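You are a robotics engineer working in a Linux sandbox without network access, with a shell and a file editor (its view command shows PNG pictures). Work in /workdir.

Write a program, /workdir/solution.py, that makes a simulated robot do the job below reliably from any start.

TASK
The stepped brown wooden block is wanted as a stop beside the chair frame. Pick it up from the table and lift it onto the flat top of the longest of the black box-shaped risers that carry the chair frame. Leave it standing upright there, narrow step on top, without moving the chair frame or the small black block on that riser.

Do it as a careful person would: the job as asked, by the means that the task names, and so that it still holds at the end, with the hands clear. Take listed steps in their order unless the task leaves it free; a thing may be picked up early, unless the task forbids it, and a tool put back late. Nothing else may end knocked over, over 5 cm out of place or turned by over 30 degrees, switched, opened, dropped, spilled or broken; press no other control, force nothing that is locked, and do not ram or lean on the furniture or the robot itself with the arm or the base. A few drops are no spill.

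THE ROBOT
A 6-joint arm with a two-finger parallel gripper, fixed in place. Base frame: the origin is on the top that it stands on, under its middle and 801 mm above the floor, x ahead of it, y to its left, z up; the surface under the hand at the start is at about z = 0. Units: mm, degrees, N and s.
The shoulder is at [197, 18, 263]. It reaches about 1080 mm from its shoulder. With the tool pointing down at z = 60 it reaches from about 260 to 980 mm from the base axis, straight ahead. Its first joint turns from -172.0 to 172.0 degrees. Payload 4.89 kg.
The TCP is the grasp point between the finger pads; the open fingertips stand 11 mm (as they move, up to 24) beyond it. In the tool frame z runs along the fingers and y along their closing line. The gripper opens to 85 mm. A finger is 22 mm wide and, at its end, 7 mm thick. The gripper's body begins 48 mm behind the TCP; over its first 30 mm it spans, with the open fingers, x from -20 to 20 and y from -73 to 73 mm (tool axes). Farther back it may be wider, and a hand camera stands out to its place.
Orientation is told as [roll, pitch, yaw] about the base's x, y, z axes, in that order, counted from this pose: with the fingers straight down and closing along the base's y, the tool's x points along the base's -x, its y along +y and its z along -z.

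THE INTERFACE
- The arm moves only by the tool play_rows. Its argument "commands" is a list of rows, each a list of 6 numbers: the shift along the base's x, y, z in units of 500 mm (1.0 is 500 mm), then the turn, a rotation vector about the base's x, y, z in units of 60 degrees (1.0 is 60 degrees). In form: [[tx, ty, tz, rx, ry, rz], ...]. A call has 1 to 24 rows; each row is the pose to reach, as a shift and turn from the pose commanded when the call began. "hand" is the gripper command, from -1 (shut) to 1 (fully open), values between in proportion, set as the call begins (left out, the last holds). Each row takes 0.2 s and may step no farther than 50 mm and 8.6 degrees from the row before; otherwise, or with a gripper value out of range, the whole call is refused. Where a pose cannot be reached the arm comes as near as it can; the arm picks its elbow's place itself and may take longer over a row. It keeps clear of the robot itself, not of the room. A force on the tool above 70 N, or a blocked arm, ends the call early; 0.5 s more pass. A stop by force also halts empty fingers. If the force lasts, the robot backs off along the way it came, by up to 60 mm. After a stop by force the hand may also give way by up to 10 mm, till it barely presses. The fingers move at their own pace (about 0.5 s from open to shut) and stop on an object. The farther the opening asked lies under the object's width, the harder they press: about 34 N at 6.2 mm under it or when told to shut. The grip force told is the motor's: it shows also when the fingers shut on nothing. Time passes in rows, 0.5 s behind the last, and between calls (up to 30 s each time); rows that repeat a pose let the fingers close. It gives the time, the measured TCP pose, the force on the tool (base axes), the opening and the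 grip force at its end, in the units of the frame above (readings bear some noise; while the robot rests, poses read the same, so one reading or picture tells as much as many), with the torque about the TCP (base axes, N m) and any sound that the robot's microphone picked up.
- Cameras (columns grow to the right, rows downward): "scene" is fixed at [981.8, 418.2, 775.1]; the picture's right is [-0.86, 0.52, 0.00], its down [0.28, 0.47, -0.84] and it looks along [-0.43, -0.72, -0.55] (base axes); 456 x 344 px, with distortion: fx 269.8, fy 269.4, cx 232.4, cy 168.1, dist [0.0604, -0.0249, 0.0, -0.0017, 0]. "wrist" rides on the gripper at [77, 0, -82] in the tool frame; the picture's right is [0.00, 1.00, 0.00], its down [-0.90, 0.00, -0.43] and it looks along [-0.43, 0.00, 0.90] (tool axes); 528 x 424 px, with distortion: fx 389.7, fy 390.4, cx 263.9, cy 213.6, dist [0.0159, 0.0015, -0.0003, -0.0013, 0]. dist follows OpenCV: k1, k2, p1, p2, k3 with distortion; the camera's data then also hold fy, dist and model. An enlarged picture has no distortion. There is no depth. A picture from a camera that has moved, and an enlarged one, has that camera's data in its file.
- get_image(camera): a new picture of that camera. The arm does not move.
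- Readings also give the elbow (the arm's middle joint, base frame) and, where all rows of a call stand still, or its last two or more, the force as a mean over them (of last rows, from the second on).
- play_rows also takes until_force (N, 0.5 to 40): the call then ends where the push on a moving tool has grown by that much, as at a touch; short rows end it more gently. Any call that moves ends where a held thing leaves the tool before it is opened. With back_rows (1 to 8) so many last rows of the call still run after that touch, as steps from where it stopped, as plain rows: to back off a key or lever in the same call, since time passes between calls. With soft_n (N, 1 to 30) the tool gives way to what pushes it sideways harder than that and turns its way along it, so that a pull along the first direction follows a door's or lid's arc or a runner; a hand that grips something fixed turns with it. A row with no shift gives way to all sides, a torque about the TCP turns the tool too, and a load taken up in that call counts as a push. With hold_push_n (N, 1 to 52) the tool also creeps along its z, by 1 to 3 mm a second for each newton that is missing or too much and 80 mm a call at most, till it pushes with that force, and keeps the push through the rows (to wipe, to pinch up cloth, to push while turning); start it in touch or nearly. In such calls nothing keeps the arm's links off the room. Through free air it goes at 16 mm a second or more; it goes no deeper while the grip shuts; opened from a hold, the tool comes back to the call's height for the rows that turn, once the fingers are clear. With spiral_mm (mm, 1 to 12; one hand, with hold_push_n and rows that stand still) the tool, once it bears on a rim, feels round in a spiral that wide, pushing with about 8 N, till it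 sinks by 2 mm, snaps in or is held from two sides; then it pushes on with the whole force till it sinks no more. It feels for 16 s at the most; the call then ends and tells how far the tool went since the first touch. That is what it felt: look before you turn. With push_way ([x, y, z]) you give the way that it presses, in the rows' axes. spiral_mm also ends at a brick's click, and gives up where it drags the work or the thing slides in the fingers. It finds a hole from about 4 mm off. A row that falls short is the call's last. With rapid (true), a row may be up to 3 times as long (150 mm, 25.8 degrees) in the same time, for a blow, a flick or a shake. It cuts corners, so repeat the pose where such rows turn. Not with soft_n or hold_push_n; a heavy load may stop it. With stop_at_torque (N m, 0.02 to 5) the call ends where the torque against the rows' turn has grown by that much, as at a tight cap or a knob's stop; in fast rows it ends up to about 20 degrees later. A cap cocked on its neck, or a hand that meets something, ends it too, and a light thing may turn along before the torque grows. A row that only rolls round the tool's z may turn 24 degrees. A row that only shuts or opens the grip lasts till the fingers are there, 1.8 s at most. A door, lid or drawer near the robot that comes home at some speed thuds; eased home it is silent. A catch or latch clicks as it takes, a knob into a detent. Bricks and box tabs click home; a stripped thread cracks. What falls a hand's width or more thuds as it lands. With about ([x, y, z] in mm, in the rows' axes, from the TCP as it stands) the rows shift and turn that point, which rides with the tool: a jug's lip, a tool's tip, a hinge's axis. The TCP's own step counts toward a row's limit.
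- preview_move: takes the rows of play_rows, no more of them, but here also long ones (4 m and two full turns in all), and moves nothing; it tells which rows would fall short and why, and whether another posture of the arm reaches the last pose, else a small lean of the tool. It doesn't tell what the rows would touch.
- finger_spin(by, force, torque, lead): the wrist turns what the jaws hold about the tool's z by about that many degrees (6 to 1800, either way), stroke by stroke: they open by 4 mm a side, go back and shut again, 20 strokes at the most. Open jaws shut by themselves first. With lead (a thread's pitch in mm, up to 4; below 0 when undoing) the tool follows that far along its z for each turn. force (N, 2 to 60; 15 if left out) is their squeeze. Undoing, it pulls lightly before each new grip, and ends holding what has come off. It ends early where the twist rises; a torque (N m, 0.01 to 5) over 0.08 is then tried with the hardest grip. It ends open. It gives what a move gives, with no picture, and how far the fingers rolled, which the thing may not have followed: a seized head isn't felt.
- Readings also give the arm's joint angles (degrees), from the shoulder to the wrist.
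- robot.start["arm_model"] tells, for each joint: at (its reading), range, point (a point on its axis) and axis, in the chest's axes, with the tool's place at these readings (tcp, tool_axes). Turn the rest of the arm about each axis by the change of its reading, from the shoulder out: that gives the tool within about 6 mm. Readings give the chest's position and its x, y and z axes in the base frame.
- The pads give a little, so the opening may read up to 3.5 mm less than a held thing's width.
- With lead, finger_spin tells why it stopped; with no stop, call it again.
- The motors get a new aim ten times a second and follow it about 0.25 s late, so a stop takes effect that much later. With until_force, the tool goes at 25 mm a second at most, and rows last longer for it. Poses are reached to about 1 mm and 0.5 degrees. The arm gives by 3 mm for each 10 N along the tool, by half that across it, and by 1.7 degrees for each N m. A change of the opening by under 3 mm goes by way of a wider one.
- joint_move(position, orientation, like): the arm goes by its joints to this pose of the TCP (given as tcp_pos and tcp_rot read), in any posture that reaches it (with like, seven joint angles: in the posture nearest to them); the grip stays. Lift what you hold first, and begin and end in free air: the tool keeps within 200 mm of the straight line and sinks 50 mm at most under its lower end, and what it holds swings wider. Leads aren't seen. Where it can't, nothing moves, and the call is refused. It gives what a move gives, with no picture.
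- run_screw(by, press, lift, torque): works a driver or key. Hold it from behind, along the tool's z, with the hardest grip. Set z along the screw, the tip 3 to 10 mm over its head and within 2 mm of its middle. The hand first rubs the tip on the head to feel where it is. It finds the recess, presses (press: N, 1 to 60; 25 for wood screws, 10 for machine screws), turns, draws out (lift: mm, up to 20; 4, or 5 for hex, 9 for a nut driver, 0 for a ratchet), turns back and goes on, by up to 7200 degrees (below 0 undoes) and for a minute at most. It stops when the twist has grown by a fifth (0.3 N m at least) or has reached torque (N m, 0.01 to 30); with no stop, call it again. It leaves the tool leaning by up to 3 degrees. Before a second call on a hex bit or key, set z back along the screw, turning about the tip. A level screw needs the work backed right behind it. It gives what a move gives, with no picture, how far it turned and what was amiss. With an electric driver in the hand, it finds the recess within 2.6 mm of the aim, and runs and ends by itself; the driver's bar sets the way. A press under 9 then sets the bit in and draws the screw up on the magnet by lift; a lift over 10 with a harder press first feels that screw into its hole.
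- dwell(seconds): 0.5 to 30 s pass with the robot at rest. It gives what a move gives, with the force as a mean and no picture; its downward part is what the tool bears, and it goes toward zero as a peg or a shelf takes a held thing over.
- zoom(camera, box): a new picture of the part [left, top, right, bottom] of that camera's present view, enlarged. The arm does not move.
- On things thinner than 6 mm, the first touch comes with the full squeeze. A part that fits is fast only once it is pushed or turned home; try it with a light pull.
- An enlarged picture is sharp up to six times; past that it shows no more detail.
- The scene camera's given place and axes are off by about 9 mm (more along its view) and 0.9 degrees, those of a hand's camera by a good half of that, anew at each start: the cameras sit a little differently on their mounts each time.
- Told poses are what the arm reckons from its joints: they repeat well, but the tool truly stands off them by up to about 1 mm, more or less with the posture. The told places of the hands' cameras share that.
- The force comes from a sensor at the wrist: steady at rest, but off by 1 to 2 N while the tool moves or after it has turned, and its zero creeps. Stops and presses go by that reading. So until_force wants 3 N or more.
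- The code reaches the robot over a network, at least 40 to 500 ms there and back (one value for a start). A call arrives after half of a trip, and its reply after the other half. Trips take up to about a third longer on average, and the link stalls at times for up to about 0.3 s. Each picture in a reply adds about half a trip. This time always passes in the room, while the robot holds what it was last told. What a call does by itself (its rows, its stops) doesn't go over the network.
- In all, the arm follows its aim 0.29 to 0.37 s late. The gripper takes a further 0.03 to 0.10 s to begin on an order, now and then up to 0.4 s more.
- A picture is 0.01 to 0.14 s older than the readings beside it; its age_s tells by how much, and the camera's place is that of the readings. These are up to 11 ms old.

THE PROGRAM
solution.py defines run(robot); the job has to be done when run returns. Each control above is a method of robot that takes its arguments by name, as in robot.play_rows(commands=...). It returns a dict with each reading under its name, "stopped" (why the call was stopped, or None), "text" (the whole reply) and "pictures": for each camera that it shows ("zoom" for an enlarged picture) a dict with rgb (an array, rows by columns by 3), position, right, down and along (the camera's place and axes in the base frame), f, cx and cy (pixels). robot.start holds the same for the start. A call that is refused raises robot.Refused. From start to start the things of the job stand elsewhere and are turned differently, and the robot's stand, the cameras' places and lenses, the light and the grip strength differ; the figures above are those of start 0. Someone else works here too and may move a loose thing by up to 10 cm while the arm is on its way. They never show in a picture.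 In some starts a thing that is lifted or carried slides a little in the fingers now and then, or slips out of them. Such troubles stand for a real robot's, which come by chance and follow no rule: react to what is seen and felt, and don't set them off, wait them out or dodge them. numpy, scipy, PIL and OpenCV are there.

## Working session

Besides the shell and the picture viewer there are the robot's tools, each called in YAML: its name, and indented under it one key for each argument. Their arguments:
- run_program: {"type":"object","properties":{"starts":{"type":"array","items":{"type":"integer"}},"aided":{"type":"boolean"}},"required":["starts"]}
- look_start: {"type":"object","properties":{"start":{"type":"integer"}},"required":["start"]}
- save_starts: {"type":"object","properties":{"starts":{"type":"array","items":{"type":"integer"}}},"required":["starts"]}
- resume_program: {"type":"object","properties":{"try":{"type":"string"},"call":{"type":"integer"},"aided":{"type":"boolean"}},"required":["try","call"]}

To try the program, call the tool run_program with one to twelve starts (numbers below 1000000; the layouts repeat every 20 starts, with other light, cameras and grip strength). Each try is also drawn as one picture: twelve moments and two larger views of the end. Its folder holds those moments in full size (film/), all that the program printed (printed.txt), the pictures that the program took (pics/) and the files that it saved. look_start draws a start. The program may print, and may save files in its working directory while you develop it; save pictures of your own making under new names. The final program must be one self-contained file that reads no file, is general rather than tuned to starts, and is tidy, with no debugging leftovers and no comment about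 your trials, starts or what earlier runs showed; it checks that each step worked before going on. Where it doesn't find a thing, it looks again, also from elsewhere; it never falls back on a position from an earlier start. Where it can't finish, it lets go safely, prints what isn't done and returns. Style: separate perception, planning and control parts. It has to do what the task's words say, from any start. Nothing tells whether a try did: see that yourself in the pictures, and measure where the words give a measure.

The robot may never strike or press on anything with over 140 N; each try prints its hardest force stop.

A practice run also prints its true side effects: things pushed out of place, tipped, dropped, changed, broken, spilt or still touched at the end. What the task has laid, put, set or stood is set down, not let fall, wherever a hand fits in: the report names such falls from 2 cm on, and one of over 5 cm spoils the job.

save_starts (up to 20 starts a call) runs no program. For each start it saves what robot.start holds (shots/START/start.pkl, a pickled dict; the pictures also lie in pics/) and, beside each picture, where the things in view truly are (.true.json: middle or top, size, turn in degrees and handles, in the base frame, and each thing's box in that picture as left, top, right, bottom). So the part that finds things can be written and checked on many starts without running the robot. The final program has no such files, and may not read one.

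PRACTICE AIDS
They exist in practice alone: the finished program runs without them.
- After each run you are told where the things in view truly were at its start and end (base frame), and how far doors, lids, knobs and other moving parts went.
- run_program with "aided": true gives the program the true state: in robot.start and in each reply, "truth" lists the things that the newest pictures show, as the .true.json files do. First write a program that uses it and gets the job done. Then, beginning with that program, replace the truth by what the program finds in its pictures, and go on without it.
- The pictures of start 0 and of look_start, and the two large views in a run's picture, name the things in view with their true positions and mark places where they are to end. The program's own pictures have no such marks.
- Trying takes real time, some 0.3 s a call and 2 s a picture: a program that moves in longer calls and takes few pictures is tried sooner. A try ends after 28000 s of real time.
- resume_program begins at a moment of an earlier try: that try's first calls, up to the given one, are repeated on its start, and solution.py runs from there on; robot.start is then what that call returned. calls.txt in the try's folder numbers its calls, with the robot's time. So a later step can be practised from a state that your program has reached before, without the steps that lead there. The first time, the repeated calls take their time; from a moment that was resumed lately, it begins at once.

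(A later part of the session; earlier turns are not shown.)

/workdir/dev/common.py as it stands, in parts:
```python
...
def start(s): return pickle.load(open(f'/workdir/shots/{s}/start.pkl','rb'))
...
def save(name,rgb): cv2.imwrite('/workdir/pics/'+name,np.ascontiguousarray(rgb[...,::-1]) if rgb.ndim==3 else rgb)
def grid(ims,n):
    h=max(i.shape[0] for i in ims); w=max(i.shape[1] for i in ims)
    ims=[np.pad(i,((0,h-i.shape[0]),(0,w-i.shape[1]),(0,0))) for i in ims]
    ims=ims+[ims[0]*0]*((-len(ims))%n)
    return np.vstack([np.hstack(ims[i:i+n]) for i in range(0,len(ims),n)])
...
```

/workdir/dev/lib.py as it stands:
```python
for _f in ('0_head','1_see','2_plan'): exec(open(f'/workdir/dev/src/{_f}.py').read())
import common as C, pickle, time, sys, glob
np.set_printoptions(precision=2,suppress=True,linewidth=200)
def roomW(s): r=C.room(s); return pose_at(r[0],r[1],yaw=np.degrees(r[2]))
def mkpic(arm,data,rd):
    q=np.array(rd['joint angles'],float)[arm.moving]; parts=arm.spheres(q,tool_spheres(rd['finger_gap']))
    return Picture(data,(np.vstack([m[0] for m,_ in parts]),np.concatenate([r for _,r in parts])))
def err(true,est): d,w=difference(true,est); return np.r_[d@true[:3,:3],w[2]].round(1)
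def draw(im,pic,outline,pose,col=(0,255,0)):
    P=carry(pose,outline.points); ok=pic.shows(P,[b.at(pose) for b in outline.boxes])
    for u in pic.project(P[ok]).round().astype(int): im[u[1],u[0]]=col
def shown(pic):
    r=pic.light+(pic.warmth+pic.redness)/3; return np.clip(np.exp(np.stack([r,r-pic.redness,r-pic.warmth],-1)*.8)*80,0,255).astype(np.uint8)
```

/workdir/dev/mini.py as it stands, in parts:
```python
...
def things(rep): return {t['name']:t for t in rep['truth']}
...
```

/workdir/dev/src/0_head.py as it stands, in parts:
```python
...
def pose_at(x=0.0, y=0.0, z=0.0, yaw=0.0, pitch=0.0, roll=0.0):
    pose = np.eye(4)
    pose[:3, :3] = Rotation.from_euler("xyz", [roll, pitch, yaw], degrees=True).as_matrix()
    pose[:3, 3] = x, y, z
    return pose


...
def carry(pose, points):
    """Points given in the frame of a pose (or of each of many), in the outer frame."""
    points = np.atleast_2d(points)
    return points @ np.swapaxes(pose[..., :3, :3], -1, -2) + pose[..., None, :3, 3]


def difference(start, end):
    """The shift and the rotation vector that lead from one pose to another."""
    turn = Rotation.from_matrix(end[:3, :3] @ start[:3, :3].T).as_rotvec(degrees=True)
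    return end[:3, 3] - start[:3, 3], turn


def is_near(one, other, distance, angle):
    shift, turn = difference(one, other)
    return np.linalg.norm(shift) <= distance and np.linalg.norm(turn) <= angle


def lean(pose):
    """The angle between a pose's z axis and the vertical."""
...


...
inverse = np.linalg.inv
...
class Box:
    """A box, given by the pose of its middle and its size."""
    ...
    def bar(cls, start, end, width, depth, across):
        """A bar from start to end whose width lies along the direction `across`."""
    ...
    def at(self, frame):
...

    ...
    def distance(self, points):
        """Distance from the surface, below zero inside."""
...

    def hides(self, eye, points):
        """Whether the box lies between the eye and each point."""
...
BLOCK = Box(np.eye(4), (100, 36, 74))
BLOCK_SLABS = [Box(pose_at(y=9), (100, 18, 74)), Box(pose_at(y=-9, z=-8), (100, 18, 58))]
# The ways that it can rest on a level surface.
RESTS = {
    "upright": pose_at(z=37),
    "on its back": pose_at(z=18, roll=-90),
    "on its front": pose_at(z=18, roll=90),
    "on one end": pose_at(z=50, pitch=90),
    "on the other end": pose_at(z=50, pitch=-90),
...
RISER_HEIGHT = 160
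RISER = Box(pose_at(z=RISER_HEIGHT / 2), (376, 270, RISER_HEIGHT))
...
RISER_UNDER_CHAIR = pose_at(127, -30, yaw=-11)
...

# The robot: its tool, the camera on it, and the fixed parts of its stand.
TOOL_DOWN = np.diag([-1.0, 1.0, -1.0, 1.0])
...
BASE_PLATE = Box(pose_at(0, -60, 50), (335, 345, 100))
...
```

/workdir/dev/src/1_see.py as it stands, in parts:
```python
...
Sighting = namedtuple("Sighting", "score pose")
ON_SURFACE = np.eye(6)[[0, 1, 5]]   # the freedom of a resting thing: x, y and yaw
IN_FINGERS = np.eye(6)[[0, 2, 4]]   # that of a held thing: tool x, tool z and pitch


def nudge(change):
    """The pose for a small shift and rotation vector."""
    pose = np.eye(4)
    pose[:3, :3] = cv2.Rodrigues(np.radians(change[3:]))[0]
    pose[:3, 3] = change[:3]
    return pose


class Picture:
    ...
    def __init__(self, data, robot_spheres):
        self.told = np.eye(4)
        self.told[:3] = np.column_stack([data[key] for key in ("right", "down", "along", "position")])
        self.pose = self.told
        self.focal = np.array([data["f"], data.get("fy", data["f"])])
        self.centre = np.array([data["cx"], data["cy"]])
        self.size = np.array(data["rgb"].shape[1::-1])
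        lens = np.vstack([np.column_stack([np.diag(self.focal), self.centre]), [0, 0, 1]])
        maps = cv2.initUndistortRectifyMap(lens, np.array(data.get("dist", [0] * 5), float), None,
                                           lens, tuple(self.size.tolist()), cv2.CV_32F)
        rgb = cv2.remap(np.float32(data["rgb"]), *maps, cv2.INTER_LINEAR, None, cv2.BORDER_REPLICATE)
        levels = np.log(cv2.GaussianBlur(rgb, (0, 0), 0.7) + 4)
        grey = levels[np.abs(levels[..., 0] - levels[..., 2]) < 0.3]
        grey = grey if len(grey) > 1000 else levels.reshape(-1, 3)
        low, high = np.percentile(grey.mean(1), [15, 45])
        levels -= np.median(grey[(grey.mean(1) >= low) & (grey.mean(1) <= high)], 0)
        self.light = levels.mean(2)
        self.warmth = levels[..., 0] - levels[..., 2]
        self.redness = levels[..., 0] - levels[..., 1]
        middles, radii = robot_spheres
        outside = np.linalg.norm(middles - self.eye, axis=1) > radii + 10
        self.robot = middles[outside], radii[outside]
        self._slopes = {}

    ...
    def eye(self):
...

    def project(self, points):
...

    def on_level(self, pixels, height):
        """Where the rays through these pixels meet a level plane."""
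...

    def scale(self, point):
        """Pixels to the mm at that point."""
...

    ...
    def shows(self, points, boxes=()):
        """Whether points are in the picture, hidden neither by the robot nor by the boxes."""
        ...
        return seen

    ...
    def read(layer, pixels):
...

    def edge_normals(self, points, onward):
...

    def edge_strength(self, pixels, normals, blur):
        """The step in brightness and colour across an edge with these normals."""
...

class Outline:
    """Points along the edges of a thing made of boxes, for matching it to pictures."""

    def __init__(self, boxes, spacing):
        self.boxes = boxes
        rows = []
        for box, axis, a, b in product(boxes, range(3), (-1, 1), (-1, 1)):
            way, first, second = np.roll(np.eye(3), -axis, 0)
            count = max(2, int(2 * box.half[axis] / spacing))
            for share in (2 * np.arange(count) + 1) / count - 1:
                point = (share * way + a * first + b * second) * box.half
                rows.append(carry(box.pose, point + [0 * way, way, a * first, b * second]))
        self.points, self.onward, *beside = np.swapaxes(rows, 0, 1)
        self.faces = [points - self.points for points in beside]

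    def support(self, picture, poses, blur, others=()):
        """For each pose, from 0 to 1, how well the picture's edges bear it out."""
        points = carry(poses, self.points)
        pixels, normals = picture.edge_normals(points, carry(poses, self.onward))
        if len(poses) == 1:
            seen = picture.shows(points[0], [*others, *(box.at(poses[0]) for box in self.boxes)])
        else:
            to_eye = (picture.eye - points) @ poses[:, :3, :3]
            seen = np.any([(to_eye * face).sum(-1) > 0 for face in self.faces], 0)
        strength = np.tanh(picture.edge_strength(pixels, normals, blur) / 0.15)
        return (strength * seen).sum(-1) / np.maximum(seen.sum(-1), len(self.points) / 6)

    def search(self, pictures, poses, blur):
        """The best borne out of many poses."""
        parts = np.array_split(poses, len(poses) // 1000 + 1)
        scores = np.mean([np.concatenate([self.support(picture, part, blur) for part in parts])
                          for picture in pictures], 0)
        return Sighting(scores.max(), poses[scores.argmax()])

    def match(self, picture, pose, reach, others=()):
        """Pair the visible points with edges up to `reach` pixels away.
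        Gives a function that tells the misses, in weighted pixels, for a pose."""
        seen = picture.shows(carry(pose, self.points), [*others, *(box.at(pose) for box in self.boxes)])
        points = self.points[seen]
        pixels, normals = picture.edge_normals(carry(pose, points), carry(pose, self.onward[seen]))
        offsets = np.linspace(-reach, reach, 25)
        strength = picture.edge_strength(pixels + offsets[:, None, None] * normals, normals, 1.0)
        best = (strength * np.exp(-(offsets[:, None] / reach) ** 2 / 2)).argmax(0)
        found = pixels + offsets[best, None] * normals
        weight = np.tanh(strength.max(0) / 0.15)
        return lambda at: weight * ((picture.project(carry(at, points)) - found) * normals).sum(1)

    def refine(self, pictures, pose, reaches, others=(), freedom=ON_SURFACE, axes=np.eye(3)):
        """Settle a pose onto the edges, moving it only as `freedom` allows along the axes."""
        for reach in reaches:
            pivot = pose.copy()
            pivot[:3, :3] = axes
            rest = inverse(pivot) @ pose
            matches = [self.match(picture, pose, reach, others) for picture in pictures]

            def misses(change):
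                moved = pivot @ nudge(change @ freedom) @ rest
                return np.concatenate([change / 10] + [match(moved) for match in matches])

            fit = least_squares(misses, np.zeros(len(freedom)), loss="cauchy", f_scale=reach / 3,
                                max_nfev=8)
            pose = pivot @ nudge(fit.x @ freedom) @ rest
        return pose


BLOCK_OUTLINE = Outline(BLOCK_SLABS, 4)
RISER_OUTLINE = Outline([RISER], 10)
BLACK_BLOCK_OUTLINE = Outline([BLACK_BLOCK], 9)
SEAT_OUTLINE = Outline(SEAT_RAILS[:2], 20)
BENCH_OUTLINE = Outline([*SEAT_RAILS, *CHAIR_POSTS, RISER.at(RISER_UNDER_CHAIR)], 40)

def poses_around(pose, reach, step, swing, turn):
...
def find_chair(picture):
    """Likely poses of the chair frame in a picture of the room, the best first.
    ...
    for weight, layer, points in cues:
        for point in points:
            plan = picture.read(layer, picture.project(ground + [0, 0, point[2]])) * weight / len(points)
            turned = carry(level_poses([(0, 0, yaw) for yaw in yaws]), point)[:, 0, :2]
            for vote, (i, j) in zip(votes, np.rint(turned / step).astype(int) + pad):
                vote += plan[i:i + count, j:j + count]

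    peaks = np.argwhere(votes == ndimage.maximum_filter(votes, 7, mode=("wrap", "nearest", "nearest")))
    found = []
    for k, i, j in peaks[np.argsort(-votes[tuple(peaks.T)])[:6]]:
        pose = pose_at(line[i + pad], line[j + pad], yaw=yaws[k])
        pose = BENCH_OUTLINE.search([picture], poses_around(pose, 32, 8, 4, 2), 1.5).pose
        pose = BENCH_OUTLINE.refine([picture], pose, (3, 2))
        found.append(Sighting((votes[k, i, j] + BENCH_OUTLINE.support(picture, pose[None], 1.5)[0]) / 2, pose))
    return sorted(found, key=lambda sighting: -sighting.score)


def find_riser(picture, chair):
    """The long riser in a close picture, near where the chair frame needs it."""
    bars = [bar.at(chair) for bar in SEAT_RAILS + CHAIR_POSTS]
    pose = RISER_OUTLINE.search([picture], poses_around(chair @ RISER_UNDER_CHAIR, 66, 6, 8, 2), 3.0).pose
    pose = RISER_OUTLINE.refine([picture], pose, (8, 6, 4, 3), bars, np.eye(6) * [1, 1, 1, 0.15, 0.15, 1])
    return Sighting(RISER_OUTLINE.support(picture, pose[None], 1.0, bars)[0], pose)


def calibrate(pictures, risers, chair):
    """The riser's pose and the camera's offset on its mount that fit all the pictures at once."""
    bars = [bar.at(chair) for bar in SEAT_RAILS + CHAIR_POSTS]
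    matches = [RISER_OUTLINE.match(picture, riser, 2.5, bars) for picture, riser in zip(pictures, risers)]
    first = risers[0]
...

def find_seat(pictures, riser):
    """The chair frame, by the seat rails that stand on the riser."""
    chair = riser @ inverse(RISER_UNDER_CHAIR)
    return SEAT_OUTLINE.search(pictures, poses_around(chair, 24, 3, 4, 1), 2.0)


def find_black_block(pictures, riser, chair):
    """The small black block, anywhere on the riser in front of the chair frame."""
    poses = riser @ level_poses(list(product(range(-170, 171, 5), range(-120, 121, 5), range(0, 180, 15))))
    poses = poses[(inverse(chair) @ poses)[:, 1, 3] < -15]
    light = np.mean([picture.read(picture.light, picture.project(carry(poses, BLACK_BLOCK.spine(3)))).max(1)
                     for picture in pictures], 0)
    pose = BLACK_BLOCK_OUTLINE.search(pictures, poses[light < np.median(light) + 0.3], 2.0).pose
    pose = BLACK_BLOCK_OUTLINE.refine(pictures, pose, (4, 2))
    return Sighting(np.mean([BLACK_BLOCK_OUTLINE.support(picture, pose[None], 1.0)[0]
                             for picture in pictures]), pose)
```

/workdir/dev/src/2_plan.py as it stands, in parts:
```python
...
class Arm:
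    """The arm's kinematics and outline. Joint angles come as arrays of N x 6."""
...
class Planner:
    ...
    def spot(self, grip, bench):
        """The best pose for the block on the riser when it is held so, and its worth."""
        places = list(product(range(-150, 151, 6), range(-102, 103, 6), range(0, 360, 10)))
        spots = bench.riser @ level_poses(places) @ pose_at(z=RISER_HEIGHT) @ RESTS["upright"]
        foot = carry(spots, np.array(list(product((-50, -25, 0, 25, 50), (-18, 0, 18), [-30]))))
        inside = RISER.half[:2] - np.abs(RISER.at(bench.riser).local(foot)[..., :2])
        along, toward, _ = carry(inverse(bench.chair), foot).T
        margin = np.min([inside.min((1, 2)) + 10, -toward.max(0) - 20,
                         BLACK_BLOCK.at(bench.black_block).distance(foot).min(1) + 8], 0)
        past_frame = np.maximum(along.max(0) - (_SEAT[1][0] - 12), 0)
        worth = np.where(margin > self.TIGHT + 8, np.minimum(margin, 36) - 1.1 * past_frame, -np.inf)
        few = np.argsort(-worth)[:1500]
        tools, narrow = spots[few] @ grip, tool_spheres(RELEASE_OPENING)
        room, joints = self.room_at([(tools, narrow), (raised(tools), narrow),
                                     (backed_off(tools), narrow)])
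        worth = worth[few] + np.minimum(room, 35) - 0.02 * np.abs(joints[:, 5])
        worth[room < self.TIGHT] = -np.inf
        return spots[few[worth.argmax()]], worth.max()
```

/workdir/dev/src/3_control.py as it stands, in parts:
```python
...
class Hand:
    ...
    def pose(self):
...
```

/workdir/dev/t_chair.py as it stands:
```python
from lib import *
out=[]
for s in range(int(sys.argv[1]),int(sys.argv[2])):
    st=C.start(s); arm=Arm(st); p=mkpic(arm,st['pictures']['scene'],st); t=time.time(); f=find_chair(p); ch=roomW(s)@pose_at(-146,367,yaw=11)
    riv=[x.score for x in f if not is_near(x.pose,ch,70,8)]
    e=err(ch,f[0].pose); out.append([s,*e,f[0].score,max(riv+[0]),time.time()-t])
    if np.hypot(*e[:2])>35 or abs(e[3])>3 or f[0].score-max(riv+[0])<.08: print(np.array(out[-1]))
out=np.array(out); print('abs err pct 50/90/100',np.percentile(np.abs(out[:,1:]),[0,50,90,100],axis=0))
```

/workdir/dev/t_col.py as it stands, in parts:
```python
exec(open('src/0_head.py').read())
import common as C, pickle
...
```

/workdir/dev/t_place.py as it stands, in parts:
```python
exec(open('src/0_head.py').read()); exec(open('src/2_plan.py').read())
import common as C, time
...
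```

View /workdir/pics/o.png

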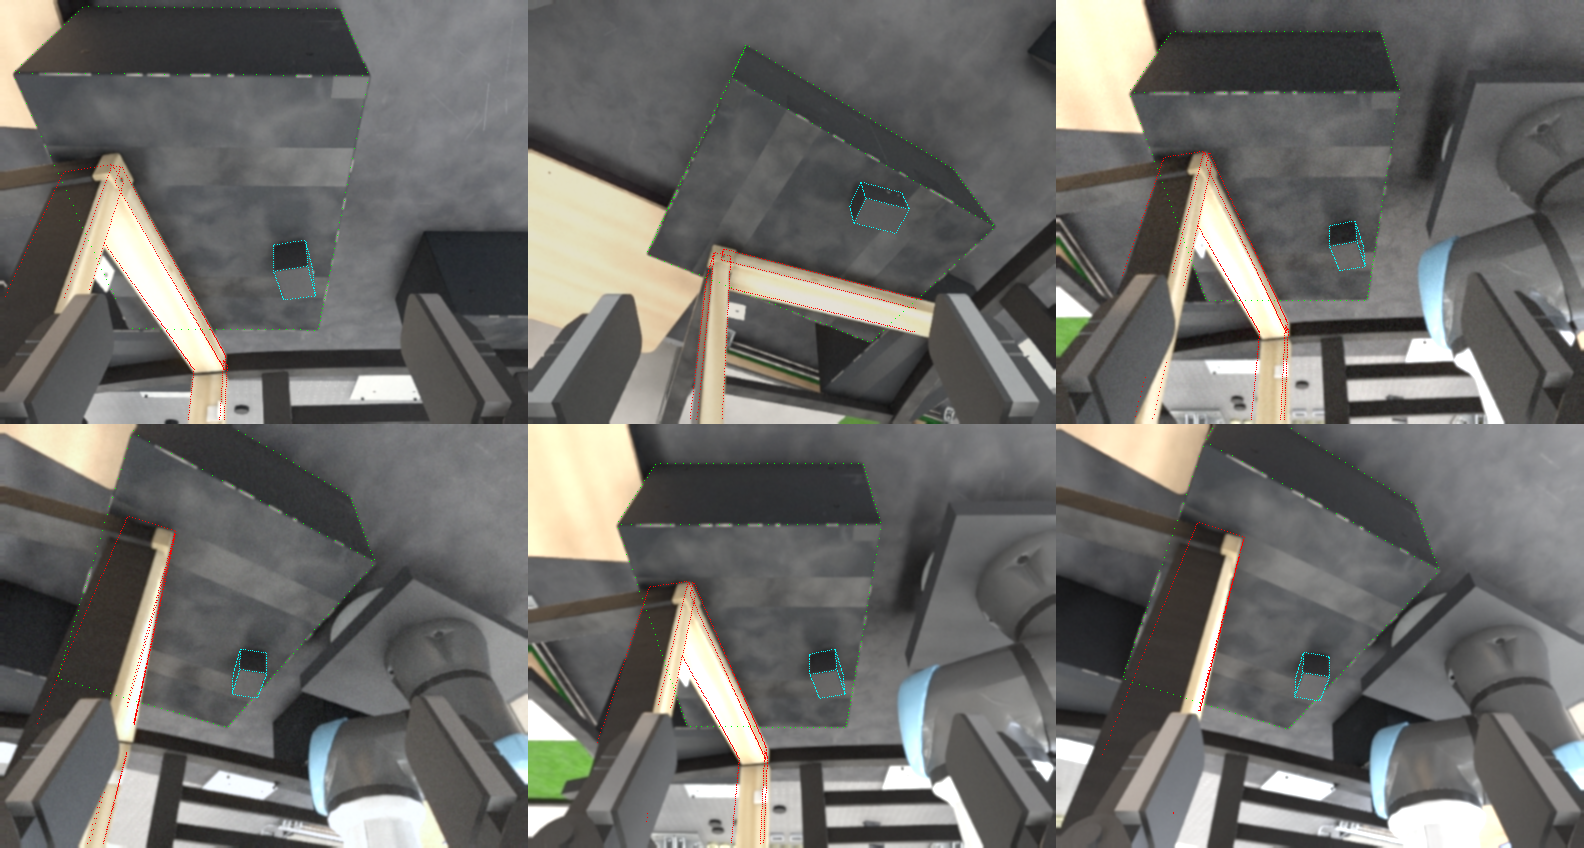

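```bash
cd /workdir/dev; cat > t_shape.py <<'EOF'
from lib import *
ALL=np.eye(6); views=[]; ims=[]
for s in (0,1,2,14):
    st=C.start(s); arm=Arm(st); log=pickle.load(open(f'../runs/005_start{s}/log.pkl','rb'))
    for tag,r,rd in log:
        if tag in('block','pre'):
            p=mkpic(arm,r['pictures']['wrist'],rd); b=[t for t in r['truth'] if 'stepped' in t['name']][0]; B=pose_at(*b['centre'],yaw=b['yaw'])
            views.append((p,BLOCK_OUTLINE.search([p],poses_around(B,14,2,2,1),2.).pose))
        if tag=='pre':
            roll,pitch,yaw=rd['tcp_rot']; T=pose_at(*rd['tcp_pos'],yaw,pitch,roll)@TOOL_DOWN; g=rd['finger_gap']
            o=Outline([Box(pose_at(y=k*(g/2+3.6),z=-7.7),(22,7.2,37.5)) for k in(-1,1)],1.5)
            poses=np.array([T@pose_at(*d) for d in product(np.arange(-12,12.1,1.5),repeat=3)]); f=o.search([p],poses,2.5); e=o.refine([p],f.pose,(5,3,2),(),ALL*[1,1,1,.1,.1,.1])
            print(s,round(f.score,2),o.support(p,e[None],1.),np.concatenate(difference(np.eye(4),inverse(p.told)@T@inverse(e)@p.told)))
            im=cv2.resize(shown(p),None,fx=3,fy=3,interpolation=cv2.INTER_CUBIC); P=carry(e,o.points); ok=np.all([~b.at(e).hides(p.eye,P) for b in o.boxes],0)
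            for u in ((p.project(P[ok])+.5)*3-.5).round().astype(int): cv2.circle(im,tuple(u.tolist()),1,(255,0,0),-1)
            ims.append(im[760:,:450])
C.save('o.png',C.grid(ims,4))
for w in (17,18,19):
  row=[]
  for h in (59,60,61,62,63,64):
    o=Outline([Box(pose_at(y=18-w/2),(100,w,74)),Box(pose_at(y=-w/2,z=h/2-37),(100,36-w,h))],4)
    row.append(np.mean([o.support(p,o.refine([p],B,(5,2),(),ALL*[1,1,1,.1,.1,1])[None],0.7)[0] for p,B in views]))
  print(w,np.round(row,3).tolist())
EOF
python3 t_shape.py
```

```text
0 0.52 [0.58] [ 6.13  6.57  3.43  4.38 -1.31  0.61]
1 0.68 [0.74] [0.73 4.28 3.   0.44 0.01 0.65]
2 0.6 [0.66] [-6.11 -0.2  -4.25 -0.18  0.1  -0.02]
14 0.39 [0.63] [-0.62 -0.72  3.82  1.56 -0.45  3.03]
17 [0.842, 0.84, 0.831, 0.825, 0.813, 0.796]
18 [0.857, 0.859, 0.859, 0.862, 0.848, 0.831]
19 [0.792, 0.806, 0.812, 0.82, 0.819, 0.808]
```

View /workdir/pics/o.png

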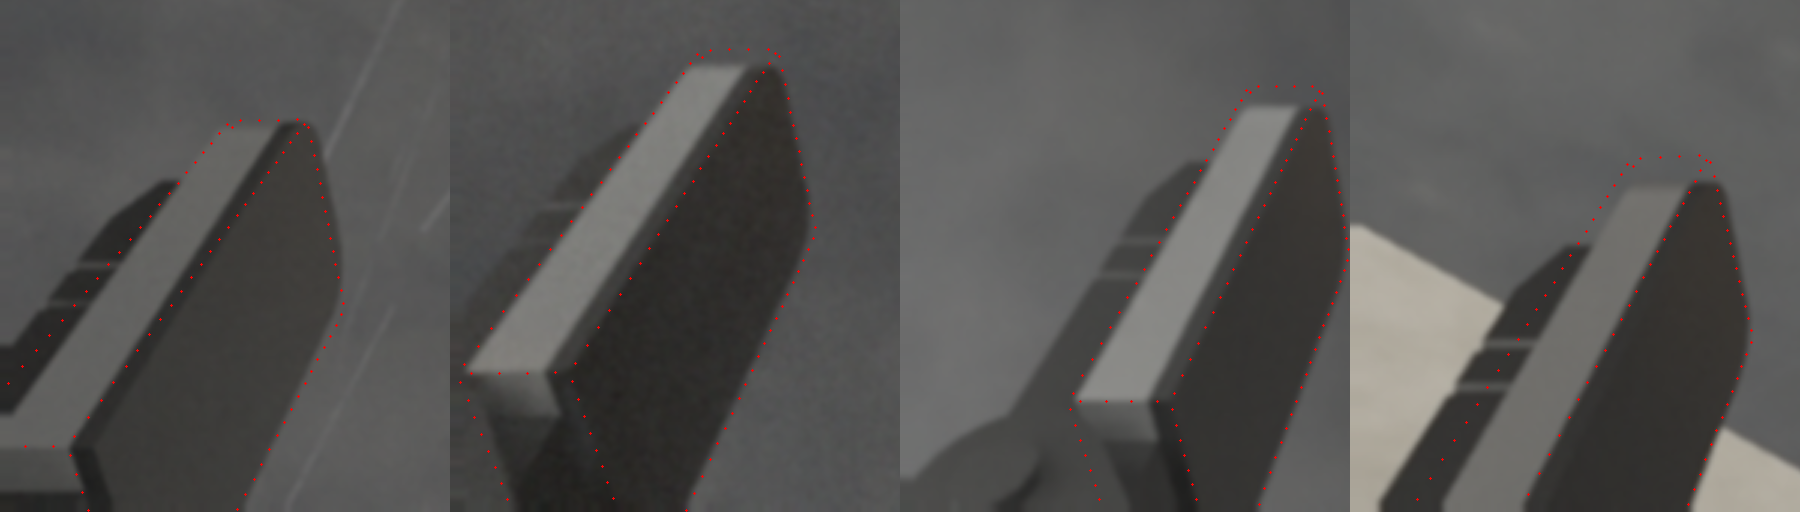

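```bash
cd /workdir/dev; cat > t_shape2.py <<'EOF'
from lib import *
cams=pickle.load(open('cams.pkl','rb')); V=[]
for s,d in cams.items():
    st=C.start(s); V.append((mkpic(Arm(st),d,st),roomW(s)@pose_at(-146,367,yaw=11)))
for s in (0,1,2):
    st=C.start(s); arm=Arm(st); W=roomW(s)
    for tag,r,rd in pickle.load(open(f'../runs/005_start{s}/log.pkl','rb')):
        if tag=='riser':
            p=mkpic(arm,r['pictures']['wrist'],rd); V.append((p,find_riser(p,W@pose_at(-146,367,yaw=11)).pose@inverse(RISER_UNDER_CHAIR)))
bars=[[-134,46,174,244,46,174,50,26],[244,46,174,209,46,557,50,26],[209,46,557,-152,46,482,50,26],[-152,46,482,-134,46,174,50,26],
[209,50,557,207,472,557,26,32],[244,50,175,241,472,175,26,32],[-166,150,480,-216,468,470,26,34],[-140,150,175,-189,463,175,26,34],[-166,-30,480,-238,-466,465,26,34],[-140,-30,175,-211,-463,172,26,34]]
bars=np.array(bars,float)
mk=lambda i,b:Box.bar(b[:3],b[3:6],b[6],b[7],(0,1,0) if i<4 else (0,0,1))
ris=np.array([[-188,-378,-11,200,176],[-135,208,-11,215,255.]])
mr=lambda r:Box(pose_at(r[0],r[1],80,yaw=r[2]),(r[3],r[4],160))
def score(box,others,blur):
    o=Outline([box],25); return np.mean([o.support(p,T[None],blur*(1 if k<6 else 1.5),[b.at(T) for b in others])[0] for k,(p,T) in enumerate(V)])
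free={0:[1,2,4,5,6,7],1:[0,1,3,4,6,7],2:[1,2,4,5,6,7],3:[0,1,3,4,6,7]}
def descend(x,make,idx,others,pairs=()):
    for blur,step in((2.,5),(1.5,3),(1.,1.5)):
        best=score(make(x),others,blur)
        for it in range(2):
            for j in [*pairs,*idx]:
                for d in(step,-step):
                    y=x.copy(); y[j]+=d; v=score(make(y),others,blur)
                    if v>best: best,x=v,y; break
    return x,best
for i in range(10):
    others=[mk(j,b) for j,b in enumerate(bars) if j!=i and j<6]; idx=free.get(i,[0,2,3,5,6,7])
    bars[i],b=descend(bars[i],lambda x:mk(i,x),idx,others,[[idx[0],idx[2]],[idx[1],idx[3]]]); print(bars[i].round().tolist(),round(b,2))
for i in range(2):
    ris[i],b=descend(ris[i],mr,[0,1,3,4],[RISER.at(RISER_UNDER_CHAIR)]); print(ris[i],b)
ims=[]
for p,T in V[:2]+V[4:8]:
    im=shown(p); draw(im,p,Outline([mk(j,b) for j,b in enumerate(bars)]+[mr(r) for r in ris]+[RISER.at(RISER_UNDER_CHAIR)],5),T); ims.append(im)
C.save('o.png',C.grid(ims,3))
EOF
time python3 t_shape2.py
```

```text
[-134.0, 44.0, 172.0, 244.0, 46.0, 179.0, 48.0, 18.0] 0.88
[241.0, 49.0, 174.0, 203.0, 50.0, 557.0, 46.0, 21.0] 0.69
[209.0, 48.0, 560.0, -152.0, 46.0, 484.0, 45.0, 28.0] 0.39
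[-158.0, 46.0, 482.0, -138.0, 44.0, 174.0, 52.0, 14.0] 0.53
[208.0, 50.0, 557.0, 209.0, 472.0, 557.0, 26.0, 19.0] 0.36
[238.0, 50.0, 175.0, 241.0, 472.0, 175.0, 28.0, 30.0] 0.72
[-166.0, 150.0, 487.0, -214.0, 468.0, 472.0, 30.0, 22.0] 0.36
[-138.0, 150.0, 180.0, -186.0, 463.0, 174.0, 30.0, 28.0] 0.58
[-166.0, -30.0, 480.0, -238.0, -466.0, 466.0, 26.0, 29.0] 0.39
[-138.0, -30.0, 180.0, -193.0, -463.0, 173.0, 23.0, 30.0] 0.62
[-188.5 -386.   -11.   192.   180.5] 0.3977918359623764
[-135.  197.  -11.  218.  242.] 0.5030881681916647
real	0m12.623s
user	0m12.924s
sys	0m0.423s
```

View /workdir/pics/o.png

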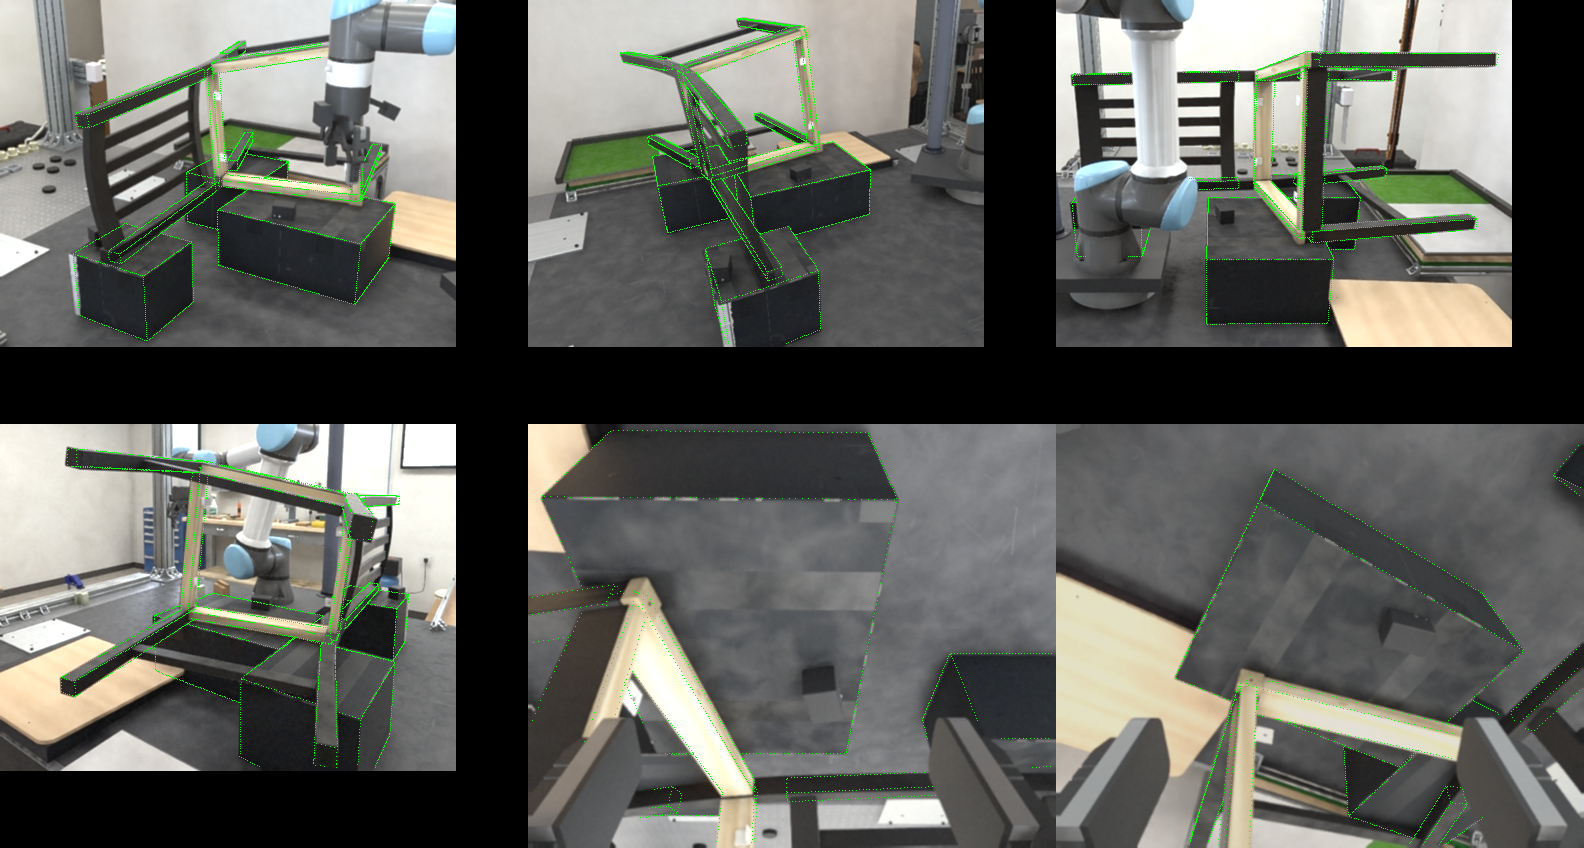

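```bash
cd /workdir/dev; python3 - <<'EOF'
import re
s=open('src/0_head.py').read()
s=s.replace("Box(pose_at(y=-9, z=-8), (100, 18, 58))","Box(pose_at(y=-9, z=-6.5), (100, 18, 61))")
a=s.index('_SEAT = '); b=s.index('# The robot: its tool')
s=s[:a]+'''SEAT_CORNERS = [(-138, 45, 173), (241, 47, 177), (205, 49, 558), (-156, 46, 483)]
SEAT_RAILS = [Box.bar(a, b, 47, 20, (0, 1, 0))
              for a, b in zip(SEAT_CORNERS, SEAT_CORNERS[1:] + SEAT_CORNERS[:1])]
CHAIR_POSTS = [Box.bar(a, b, 28, 29, (0, 0, 1)) for a, b in [
    ((208, 40, 557), (208, 472, 557)), ((239, 40, 175), (241, 472, 175)),
    ((-160, 110, 486), (-214, 468, 472)), ((-132, 110, 180), (-186, 463, 174)),
    ((-164, -20, 480), (-238, -466, 466)), ((-136, -20, 180), (-203, -463, 173))]]
CHAIR_HULL = [Box(pose_at(12, 243, 366), (494, 462, 412)),
              Box(pose_at(-196, -230, 328, yaw=-8), (90, 490, 336))]
# About where the risers must stand to carry the chair frame, in the chair's own frame.
RISER_UNDER_CHAIR = pose_at(127, -30, yaw=-11)
SMALL_RISERS = [Box(pose_at(-188, -386, 80, yaw=-11), (194, 180, RISER_HEIGHT)),
                Box(pose_at(-135, 197, 80, yaw=-11), (218, 242, RISER_HEIGHT))]

'''+s[b:]
open('src/0_head.py','w').write(s)
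s=open('src/2_plan.py').read().replace('_SEAT[1][0] - 12','SEAT_CORNERS[1][0] - 9'); open('src/2_plan.py','w').write(s)

s=open('src/1_see.py').read()
s=s.replace("RISER.at(RISER_UNDER_CHAIR)], 40)","RISER.at(RISER_UNDER_CHAIR), *SMALL_RISERS], 45)")
a=s.index('    found = []\n    for k, i, j'); b=s.index('def find_riser')
s=s[:a]+'''    found = []
    for k, i, j in peaks[np.argsort(-votes[tuple(peaks.T)])[:4]]:
        support, pose = settle_chair(picture, pose_at(line[i + pad], line[j + pad], yaw=yaws[k]))
        found.append(Sighting(votes[k, i, j] * support, pose))
    return best_first(found)


def settle_chair(picture, pose):
    """Fit the chair frame to the edges. Its height is left free, so that its distance
    follows from its size in the picture rather than from the camera's uncertain pitch."""
    sight = pose[:3, 3] + [0, 0, 330] - picture.eye
    ways = np.array([sight / np.linalg.norm(sight), picture.pose[:3, 0], picture.pose[:3, 1]])
    shifts = np.array(list(product(range(-125, 126, 25), *[range(-16, 17, 8)] * 2))) @ ways
    poses = np.repeat(poses_around(pose, 0, 1, 6, 2)[None], len(shifts), 0)
    poses[..., :3, 3] += shifts[:, None]
    pose = BENCH_OUTLINE.visible_part(picture, pose).search([picture], np.concatenate(poses), 1.5).pose
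    pose = BENCH_OUTLINE.refine([picture], pose, (3, 2, 2), freedom=NEARLY_LEVEL)
    return Sighting(BENCH_OUTLINE.rate(picture, pose), levelled(pose))


'''+s[b:]
s=s.replace('''IN_FINGERS = np.eye(6)[[0, 2, 4]]   # that of a held thing: tool x, tool z and pitch
''','''IN_FINGERS = np.eye(6)[[0, 2, 4]]   # that of a held thing: tool x, tool z and pitch
NEARLY_LEVEL = np.diag([1, 1, 1, 0.12, 0.12, 1])   # that seen through a camera set askew


def best_first(sightings):
    return sorted(sightings, key=lambda sighting: -sighting.score)


def levelled(pose):
    return pose_at(*pose[:2, 3], yaw=np.degrees(np.arctan2(pose[1, 0], pose[0, 0])))
''')
a=s.index('class Outline:'); b=s.index('    def refine(')
s=s[:a]+'''class Outline:
    """Points along the edges of a thing made of boxes, for matching it to pictures."""

    def __init__(self, boxes, samples):
        self.boxes = boxes
        self.samples = np.array(samples)
        self.points, self.onward, *beside = np.swapaxes(self.samples, 0, 1)
        self.faces = [points - self.points for points in beside]

    @classmethod
    def of(cls, boxes, spacing):
        samples = []
        for box, axis, a, b in product(boxes, range(3), (-1, 1), (-1, 1)):
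            way, first, second = np.roll(np.eye(3), -axis, 0)
            count = max(2, int(2 * box.half[axis] / spacing))
            for share in (2 * np.arange(count) + 1) / count - 1:
                point = (share * way + a * first + b * second) * box.half
                samples.append(carry(box.pose, point + [0 * way, way, a * first, b * second]))
        return cls(boxes, samples)

    def visible_part(self, picture, pose, others=()):
        screens = [*others, *(box.at(pose) for box in self.boxes)]
        return Outline(self.boxes, self.samples[picture.shows(carry(pose, self.points), screens)])

    def support(self, picture, poses, blur):
        """For each pose, from 0 to 1, how well the picture's edges bear it out."""
        points = carry(poses, self.points)
        pixels, normals = picture.edge_normals(points, carry(poses, self.onward))
        to_eye = (picture.eye - points) @ poses[:, :3, :3]
        facing = np.any([(to_eye * face).sum(-1) > 0 for face in self.faces], 0)
        strength = np.tanh(picture.edge_strength(pixels, normals, blur) / 0.15)
        return (strength * facing).sum(-1) / np.maximum(facing.sum(-1), 1)

    def rate(self, picture, pose, others=()):
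        """The same for one pose, leaving out what is hidden."""
        part = self.visible_part(picture, pose, others)
        return part.support(picture, pose[None], 1.0)[0] * min(1, 6 * len(part.points) / len(self.points))

    def search(self, pictures, poses, blur):
        """The best borne out of many poses."""
        parts = np.array_split(poses, len(poses) // 1000 + 1)
        scores = np.mean([np.concatenate([self.support(picture, part, blur) for part in parts])
                          for picture in pictures], 0)
        return Sighting(scores.max(), poses[scores.argmax()])

    def match(self, picture, pose, reach, others=()):
        """Pair the visible points with edges up to `reach` pixels away.
        Gives a function that tells the misses, in weighted pixels, for a pose."""
        part = self.visible_part(picture, pose, others)
        pixels, normals = picture.edge_normals(carry(pose, part.points), carry(pose, part.onward))
        offsets = np.linspace(-reach, reach, 25)
        strength = picture.edge_strength(pixels + offsets[:, None, None] * normals, normals, 1.0)
        best = (strength * np.exp(-(offsets[:, None] / reach) ** 2 / 2)).argmax(0)
        found = pixels + offsets[best, None] * normals
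        weight = np.tanh(strength.max(0) / 0.15)
        return lambda at: weight * ((picture.project(carry(at, part.points)) - found) * normals).sum(1)

'''+s[b:]
s=re.sub(r'OUTLINE = Outline\(','OUTLINE = Outline.of(',s)
a=s.index('def find_riser'); b=s.index('def find_seat')
s=s[:a]+'''def chair_bars(chair):
    return [bar.at(chair) for bar in SEAT_RAILS + CHAIR_POSTS]


def find_riser(picture, chair):
    """The long riser in a close picture, near where the chair frame needs it."""
    pose = RISER_OUTLINE.search([picture], poses_around(chair @ RISER_UNDER_CHAIR, 66, 6, 8, 2), 3.0).pose
    pose = RISER_OUTLINE.refine([picture], pose, (8, 6, 4, 3), chair_bars(chair), NEARLY_LEVEL)
    return Sighting(RISER_OUTLINE.rate(picture, pose, chair_bars(chair)), pose)


class Mount:
    """How the hand's camera sits on its mount, learnt from things seen from several sides."""

    def __init__(self):
        self.offset = np.eye(4)
        self.pictures = []
        self.things = []

    def learn(self, outline, resting, pictures, seeming, others=()):
        """Take in a thing that rests near a pose and seems to be at a slightly different one
        in each picture. Gives its pose once the camera's offset explains the differences."""
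        matches = [outline.match(picture, pose, 2.5, others) for picture, pose in zip(pictures, seeming)]
        self.things.append((resting, matches))
        self.pictures += pictures

        def poses(change):
            return [pose_at(*pose[:3, 3]) @ nudge(shift @ ON_SURFACE) @ pose_at(*-pose[:3, 3]) @ pose
                    for (pose, _), shift in zip(self.things, change[6:].reshape(-1, 3))]

        def misses(change):
            self.offset = nudge(change[:6])
            for picture in self.pictures:
                picture.pose = picture.told @ self.offset
            edges = np.concatenate([match(pose) for pose, (_, matches) in zip(poses(change), self.things)
                                    for match in matches])
            return np.r_[change[:6] / [3, 3, 4, 0.35, 0.35, 0.35], edges / (1 + edges ** 2) ** 0.25]

        change = least_squares(misses, np.zeros(6 + 3 * len(self.things)), max_nfev=60).x
        misses(change)
        return poses(change)[-1]


'''+s[b:]
s=s.replace('''np.mean([BLACK_BLOCK_OUTLINE.support(picture, pose[None], 1.0)[0]
                             for picture in pictures]), pose)''','''np.mean([BLACK_BLOCK_OUTLINE.rate(picture, pose) for picture in pictures]), pose)''')
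s=s.replace('''        self.redness = levels[..., 0] - levels[..., 1]
''','''        self.redness = levels[..., 0] - levels[..., 1]
        self.brown = (self.warmth > 0.4) & (self.warmth < 0.78) & (self.redness > 0.14) & (self.light > -1.1)
''')
s=s.rstrip()+'''


def brown_patches(picture, height=0):
    """Places of brown patches that could be the block at this height, the likeliest first."""
    _, labels, stats, middles = cv2.connectedComponentsWithStats(np.uint8(picture.brown))
    patches = []
    for label in 1 + np.flatnonzero(stats[1:, cv2.CC_STAT_AREA] > 20):
        place = picture.on_level(middles[label], height + 33)
        area = stats[label, cv2.CC_STAT_AREA] / picture.scale(place) ** 2
        if area > 700 and np.hypot(*place[:2]) < 1100:
            off_colour = abs(np.median(picture.warmth[labels == label]) - 0.56) / 0.06
            patches.append(Sighting(-off_colour - 1.5 * abs(np.log(area / 6500)), pose_at(*place)))
    return best_first(patches)


def silhouette(picture, block, shrink):
    mask = np.zeros(picture.brown[::shrink, ::shrink].shape, np.uint8)
    for slab in BLOCK_SLABS:
        corners = np.clip(picture.project(slab.at(block).corners()), -3000, 3000)
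        cv2.fillConvexPoly(mask, cv2.convexHull(np.int32(16 * corners / shrink)), 1, shift=4)
    return mask


def overlap(picture, block, others=()):
    """From 0 to 1, how well the block's silhouette agrees with the brown in the picture."""
    inside, brown = silhouette(picture, block, 2), picture.brown[::2, ::2]
    around = cv2.dilate(inside, np.ones((13, 13), np.uint8)) > 0
    bare = picture.on_level(2 * np.argwhere((inside > 0) & ~brown)[:, ::-1], block[2, 3])
    return (brown & (inside > 0)).sum() / ((brown & around).sum() + picture.shows(bare, others).sum() + 30)


def rate_block(picture, block, others=()):
    return overlap(picture, block, others) * BLOCK_OUTLINE.rate(picture, block, others)


def block_guesses(picture, place, height):
    """The rests and turns of the block whose silhouettes best fit the brown near a place."""
    shrink, reach = 3, 20
    known = np.float32(picture.brown[::shrink, ::shrink])
    brown, bare = np.pad(known, reach), np.pad(1 - known, reach)
    guesses = []
    for rest, yaw in product(RESTS.values(), range(0, 360, 10)):
        block = pose_at(*place[:2], height, yaw=yaw) @ rest
        inside = silhouette(picture, block, shrink)
        around = cv2.dilate(inside, np.ones((13, 13), np.uint8))
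        x, y, wide, high = cv2.boundingRect(around)
        if not wide:
            continue
        window = np.s_[y:y + high + 2 * reach, x:x + wide + 2 * reach]
        hit, spill, lack = (
            cv2.matchTemplate(layer[window], np.float32(shape[y:y + high, x:x + wide]), cv2.TM_CCORR)
            for layer, shape in ((brown, inside), (brown, around), (bare, inside)))
        _, score, _, shift = cv2.minMaxLoc(hit / (spill + lack + 10))
        pixel = picture.project(block[:3, 3]) + shrink * (np.array(shift) - reach)
        block[:3, 3] = picture.on_level(pixel, block[2, 3])
        guesses.append(Sighting(score, block))
    return distinct(best_first(guesses), 25)[:7]


def distinct(sightings, angle):
    kept = []
    for sighting in sightings[:60]:
        if not any(is_near(sighting.pose, other.pose, 20, angle) for other in kept):
            kept.append(sighting)
    return kept


def settle_block(pictures, block, others=()):
    block = BLOCK_OUTLINE.refine(pictures, block, (9, 5, 3), others)
    return Sighting(np.mean([rate_block(picture, block, others) for picture in pictures]), block)


def find_block(picture, supports):
    """Poses of the block, on the table or on one of the boxes, the best first."""
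    found = []
    for support in (None, *supports):
        height = 0 if support is None else support.pose[2, 3] + support.half[2]
        for _, patch in brown_patches(picture, height)[:2]:
            place = patch[:3, 3]
            if support is None and any(box.hides(picture.eye, place + [0, 0, 10]) for box in supports):
                continue
            if support is None or support.distance(np.r_[place[:2], height]) < 15:
                found += [settle_block([picture], guess, supports)
                          for score, guess in block_guesses(picture, place, height) if score > 0.5]
    return distinct(best_first(found), 10)


def find_held_block(picture, tool, grip):
    """The block between the fingers, where it may have slid or swung from the planned grip."""
    slips = np.array([pose_at(x, 0, z, pitch=pitch) for x, z, pitch
                      in product(range(-24, 25, 4), range(-4, 33, 4), range(-30, 31, 5))])
    planned = tool @ inverse(grip)
    slipped = BLOCK_OUTLINE.visible_part(picture, planned).search([picture], tool @ slips @ inverse(grip), 4.0)
    found = []
    for block, credit in ((planned, 0.04), (slipped.pose, 0)):
        block = BLOCK_OUTLINE.refine([picture], block, (12, 8, 5, 3), (), IN_FINGERS, tool[:3, :3])
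        found.append(Sighting(rate_block(picture, block) + credit, block))
    return best_first(found)[0]


'''
s=s.replace("IN_FINGERS = np.eye(6)[[0, 2, 4]]   # that of a held thing: tool x, tool z and pitch","IN_FINGERS = np.diag([1, 0.15, 1, 0.08, 1, 0.05])   # that of a held thing, in tool axes")
open('src/1_see.py','w').write(s)
EOF
cat > t_all.py <<'EOF'
from lib import *
for s in (0,1,2,14):
    st=C.start(s); arm=Arm(st); W=roomW(s); log=pickle.load(open(f'../runs/005_start{s}/log.pkl','rb'))
    chair=find_chair(mkpic(arm,st['pictures']['scene'],st))[0].pose
    pics=[mkpic(arm,r['pictures']['wrist'],rd) for tag,r,rd in log if tag=='riser']
    rs=[find_riser(p,chair) for p in pics]; R=W@pose_at(-16,362); M=Mount()
    riser=M.learn(RISER_OUTLINE,levelled(rs[0].pose),pics,[r.pose for r in rs],chair_bars(chair))
    seat=find_seat(pics,riser); print(s,'riser',err(R,riser),'seat',round(seat.score,2),err(W@pose_at(-146,367,yaw=11),seat.pose))
    sup=[RISER.at(riser),BASE_PLATE]; bp=[]
    for tag,r,rd in log:
        if tag=='riser' or 'wrist' not in r['pictures']: continue
        p=mkpic(arm,r['pictures']['wrist'],rd); p.pose=p.told@M.offset; b=[t for t in r['truth'] if 'stepped' in t['name']][0]; B=pose_at(*b['centre'],yaw=b['yaw']); t=time.time()
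        roll,pitch,yaw=rd['tcp_rot']; T=pose_at(*rd['tcp_pos'],yaw,pitch,roll)@TOOL_DOWN
        if tag in('block','pre','end','low'):
            f=find_block(p,sup); print('   ',tag,err(B,f[0].pose) if f else None,np.array([x.score for x in f[:4]]),round(time.time()-t,1)); grip=inverse(B)@T
            if tag=='block': bp.append((p,BLOCK_OUTLINE.refine([p],f[0].pose,(4,3),freedom=NEARLY_LEVEL)))
            if tag=='block' and len(bp)==2:
                e=M.learn(BLOCK_OUTLINE,f[0].pose,*map(list,zip(*bp))); print('    learnt',err(B,e))
        else:
            f=find_held_block(p,T,grip); print('   ',tag,err(B,f.pose),round(lean(f.pose),1),b['tilt'],round(f.score,2),round(time.time()-t,1))
EOF
(python3 t_chair.py 0 60 > chair.txt &  python3 t_all.py; wait); cat chair.txt
```

```text
0 riser [ 1.5  2.2  0.  -0.2] seat 0.55 [ 1.6  2.6  0.  -1.2]
    block [ 0.5  0.7  0.  -0.3] [0.75 0.55 0.48 0.35] 1.4
    block [0.5 1.2 0.  0.1] [0.9  0.65 0.56 0.38] 0.8
    learnt [0.2 1.4 0.  0.1]
    pre [-0.   1.6  0.  -0. ] [0.81 0.65 0.65 0.5 ] 1.7
    low [-0.3  2.3  0.  -1.5] [0.67 0.32 0.31 0.28] 1.4
    shut [ 0.6 -0.2  1.4  1.5] 0.8 1 0.82 0.3
    lift [-0.  -0.5  1.3  1.6] 1.0 1 0.82 0.3
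    over [-0.7  0.6  0.8  1.7] 1.3 2 0.88 0.3
    down [-0.8  0.1  0.6  1.7] 1.5 2 0.84 0.3
    end [0.  1.8 0.  0.2] [0.85 0.75 0.75 0.57] 0.9
1 riser [-1.4  0.3  0.   0.1] seat 0.6 [10.3 -2.4  0.  -0.9]
    block [ 0.5 -0.1  0.  -0.2] [0.83 0.65 0.64 0.49] 0.8
    block [1.1 1.9 0.  0.7] [0.79 0.63 0.56 0.43] 0.7
    learnt [1.5 0.5 0.  0.5]
    pre [ 1.7 -1.3  0.   0.7] [0.96 0.84 0.84 0.7 ] 0.9
    low [ 0.8 -2.   0.   0.6] [0.98 0.74 0.73 0.46] 1.0
    shut [ 1.6 -3.9  1.5  0.1] 1.8 1 0.98 0.2
    lift [ 0.2  1.9 23.   9.7] 14.9 8 0.16 0.2
    fail [ 0.3  9.  28.   9. ] 15.1 8 0.25 0.3
2 riser [-1.   2.2  0.  -0.5] seat 0.55 [ 8.3  3.6  0.  -1.5]
    block [ 1.6 -1.2  0.   0.6] [0.68 0.56 0.55 0.42] 0.7
    block [ 0.5 -1.7  0.  -0.1] [0.85 0.6  0.51 0.49] 0.5
    learnt [0.6 0.1 0.  0.1]
    pre [ 0.6 -0.5  0.   0.1] [0.95 0.72 0.71 0.63] 0.6
    low [ 0.7 -0.6  0.   0.1] [0.98 0.39 0.24 0.24] 1.0
    shut [ 0.4 -0.3  1.1 -0.5] 1.0 1 0.93 0.1
    lift [ 0.4 -0.9  0.7 -0.4] 0.9 1 0.91 0.2
    over [ 0.9 -0.9  0.7 -0.2] 1.3 1 0.91 0.2
    down [ 0.4 -0.6  0.6  0.1] 1.5 1 0.92 0.2
    end [ 0.7 -0.4  0.  -0.8] [0.96 0.85 0.85 0.7 ] 0.6
14 riser [-3.6 -0.8  0.  -0.3] seat 0.59 [ 5.1 -2.3  0.  -1.3]
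    block [-5.2  6.1  0.   0.2] [0.93 0.75 0.63 0.46] 0.7
    block [-5.5 -1.2  0.  -0. ] [0.81 0.77 0.76 0.53] 0.7
    learnt [-1.3  2.   0.   0.8]
    pre [-1.4  1.5  0.   0.9] [0.85 0.62 0.62 0.49] 0.9
    low [-1.7  1.5  0.   0.1] [0.82 0.55 0.55 0.4 ] 1.1
    shut [-2.   1.  -0.1  1.5] 1.4 1 0.82 0.2
    lift [-1.1  1.9  0.6  0.5] 1.4 1 0.78 0.2
    fail [  2.5 164.4 207.7 -20.2] 2.4 90 0.04 0.4
[ 17.    10.7  -34.2    0.     0.7    0.64   0.4    2.08]
[ 22.   -13.4  -34.8    0.     4.     0.46   0.34   1.36]
[  31.   -771.8   271.2     0.    -15.3     0.36    0.36    1.65]
[ 37.   -32.2  -10.9    0.    -9.6    0.42   0.42   1.79]
[54.   -8.1  38.5   0.   -0.    0.5   0.26  2.19]
abs err pct 50/90/100 [[  0.2    0.1    0.     0.     0.36   0.18   1.36]
 [  8.     9.2    0.     0.5    0.57   0.3    1.96]
 [ 18.18  23.74   0.     1.2    0.66   0.42   2.27]
 [771.8  271.2    0.    15.3    0.77   0.47   2.52]]
```

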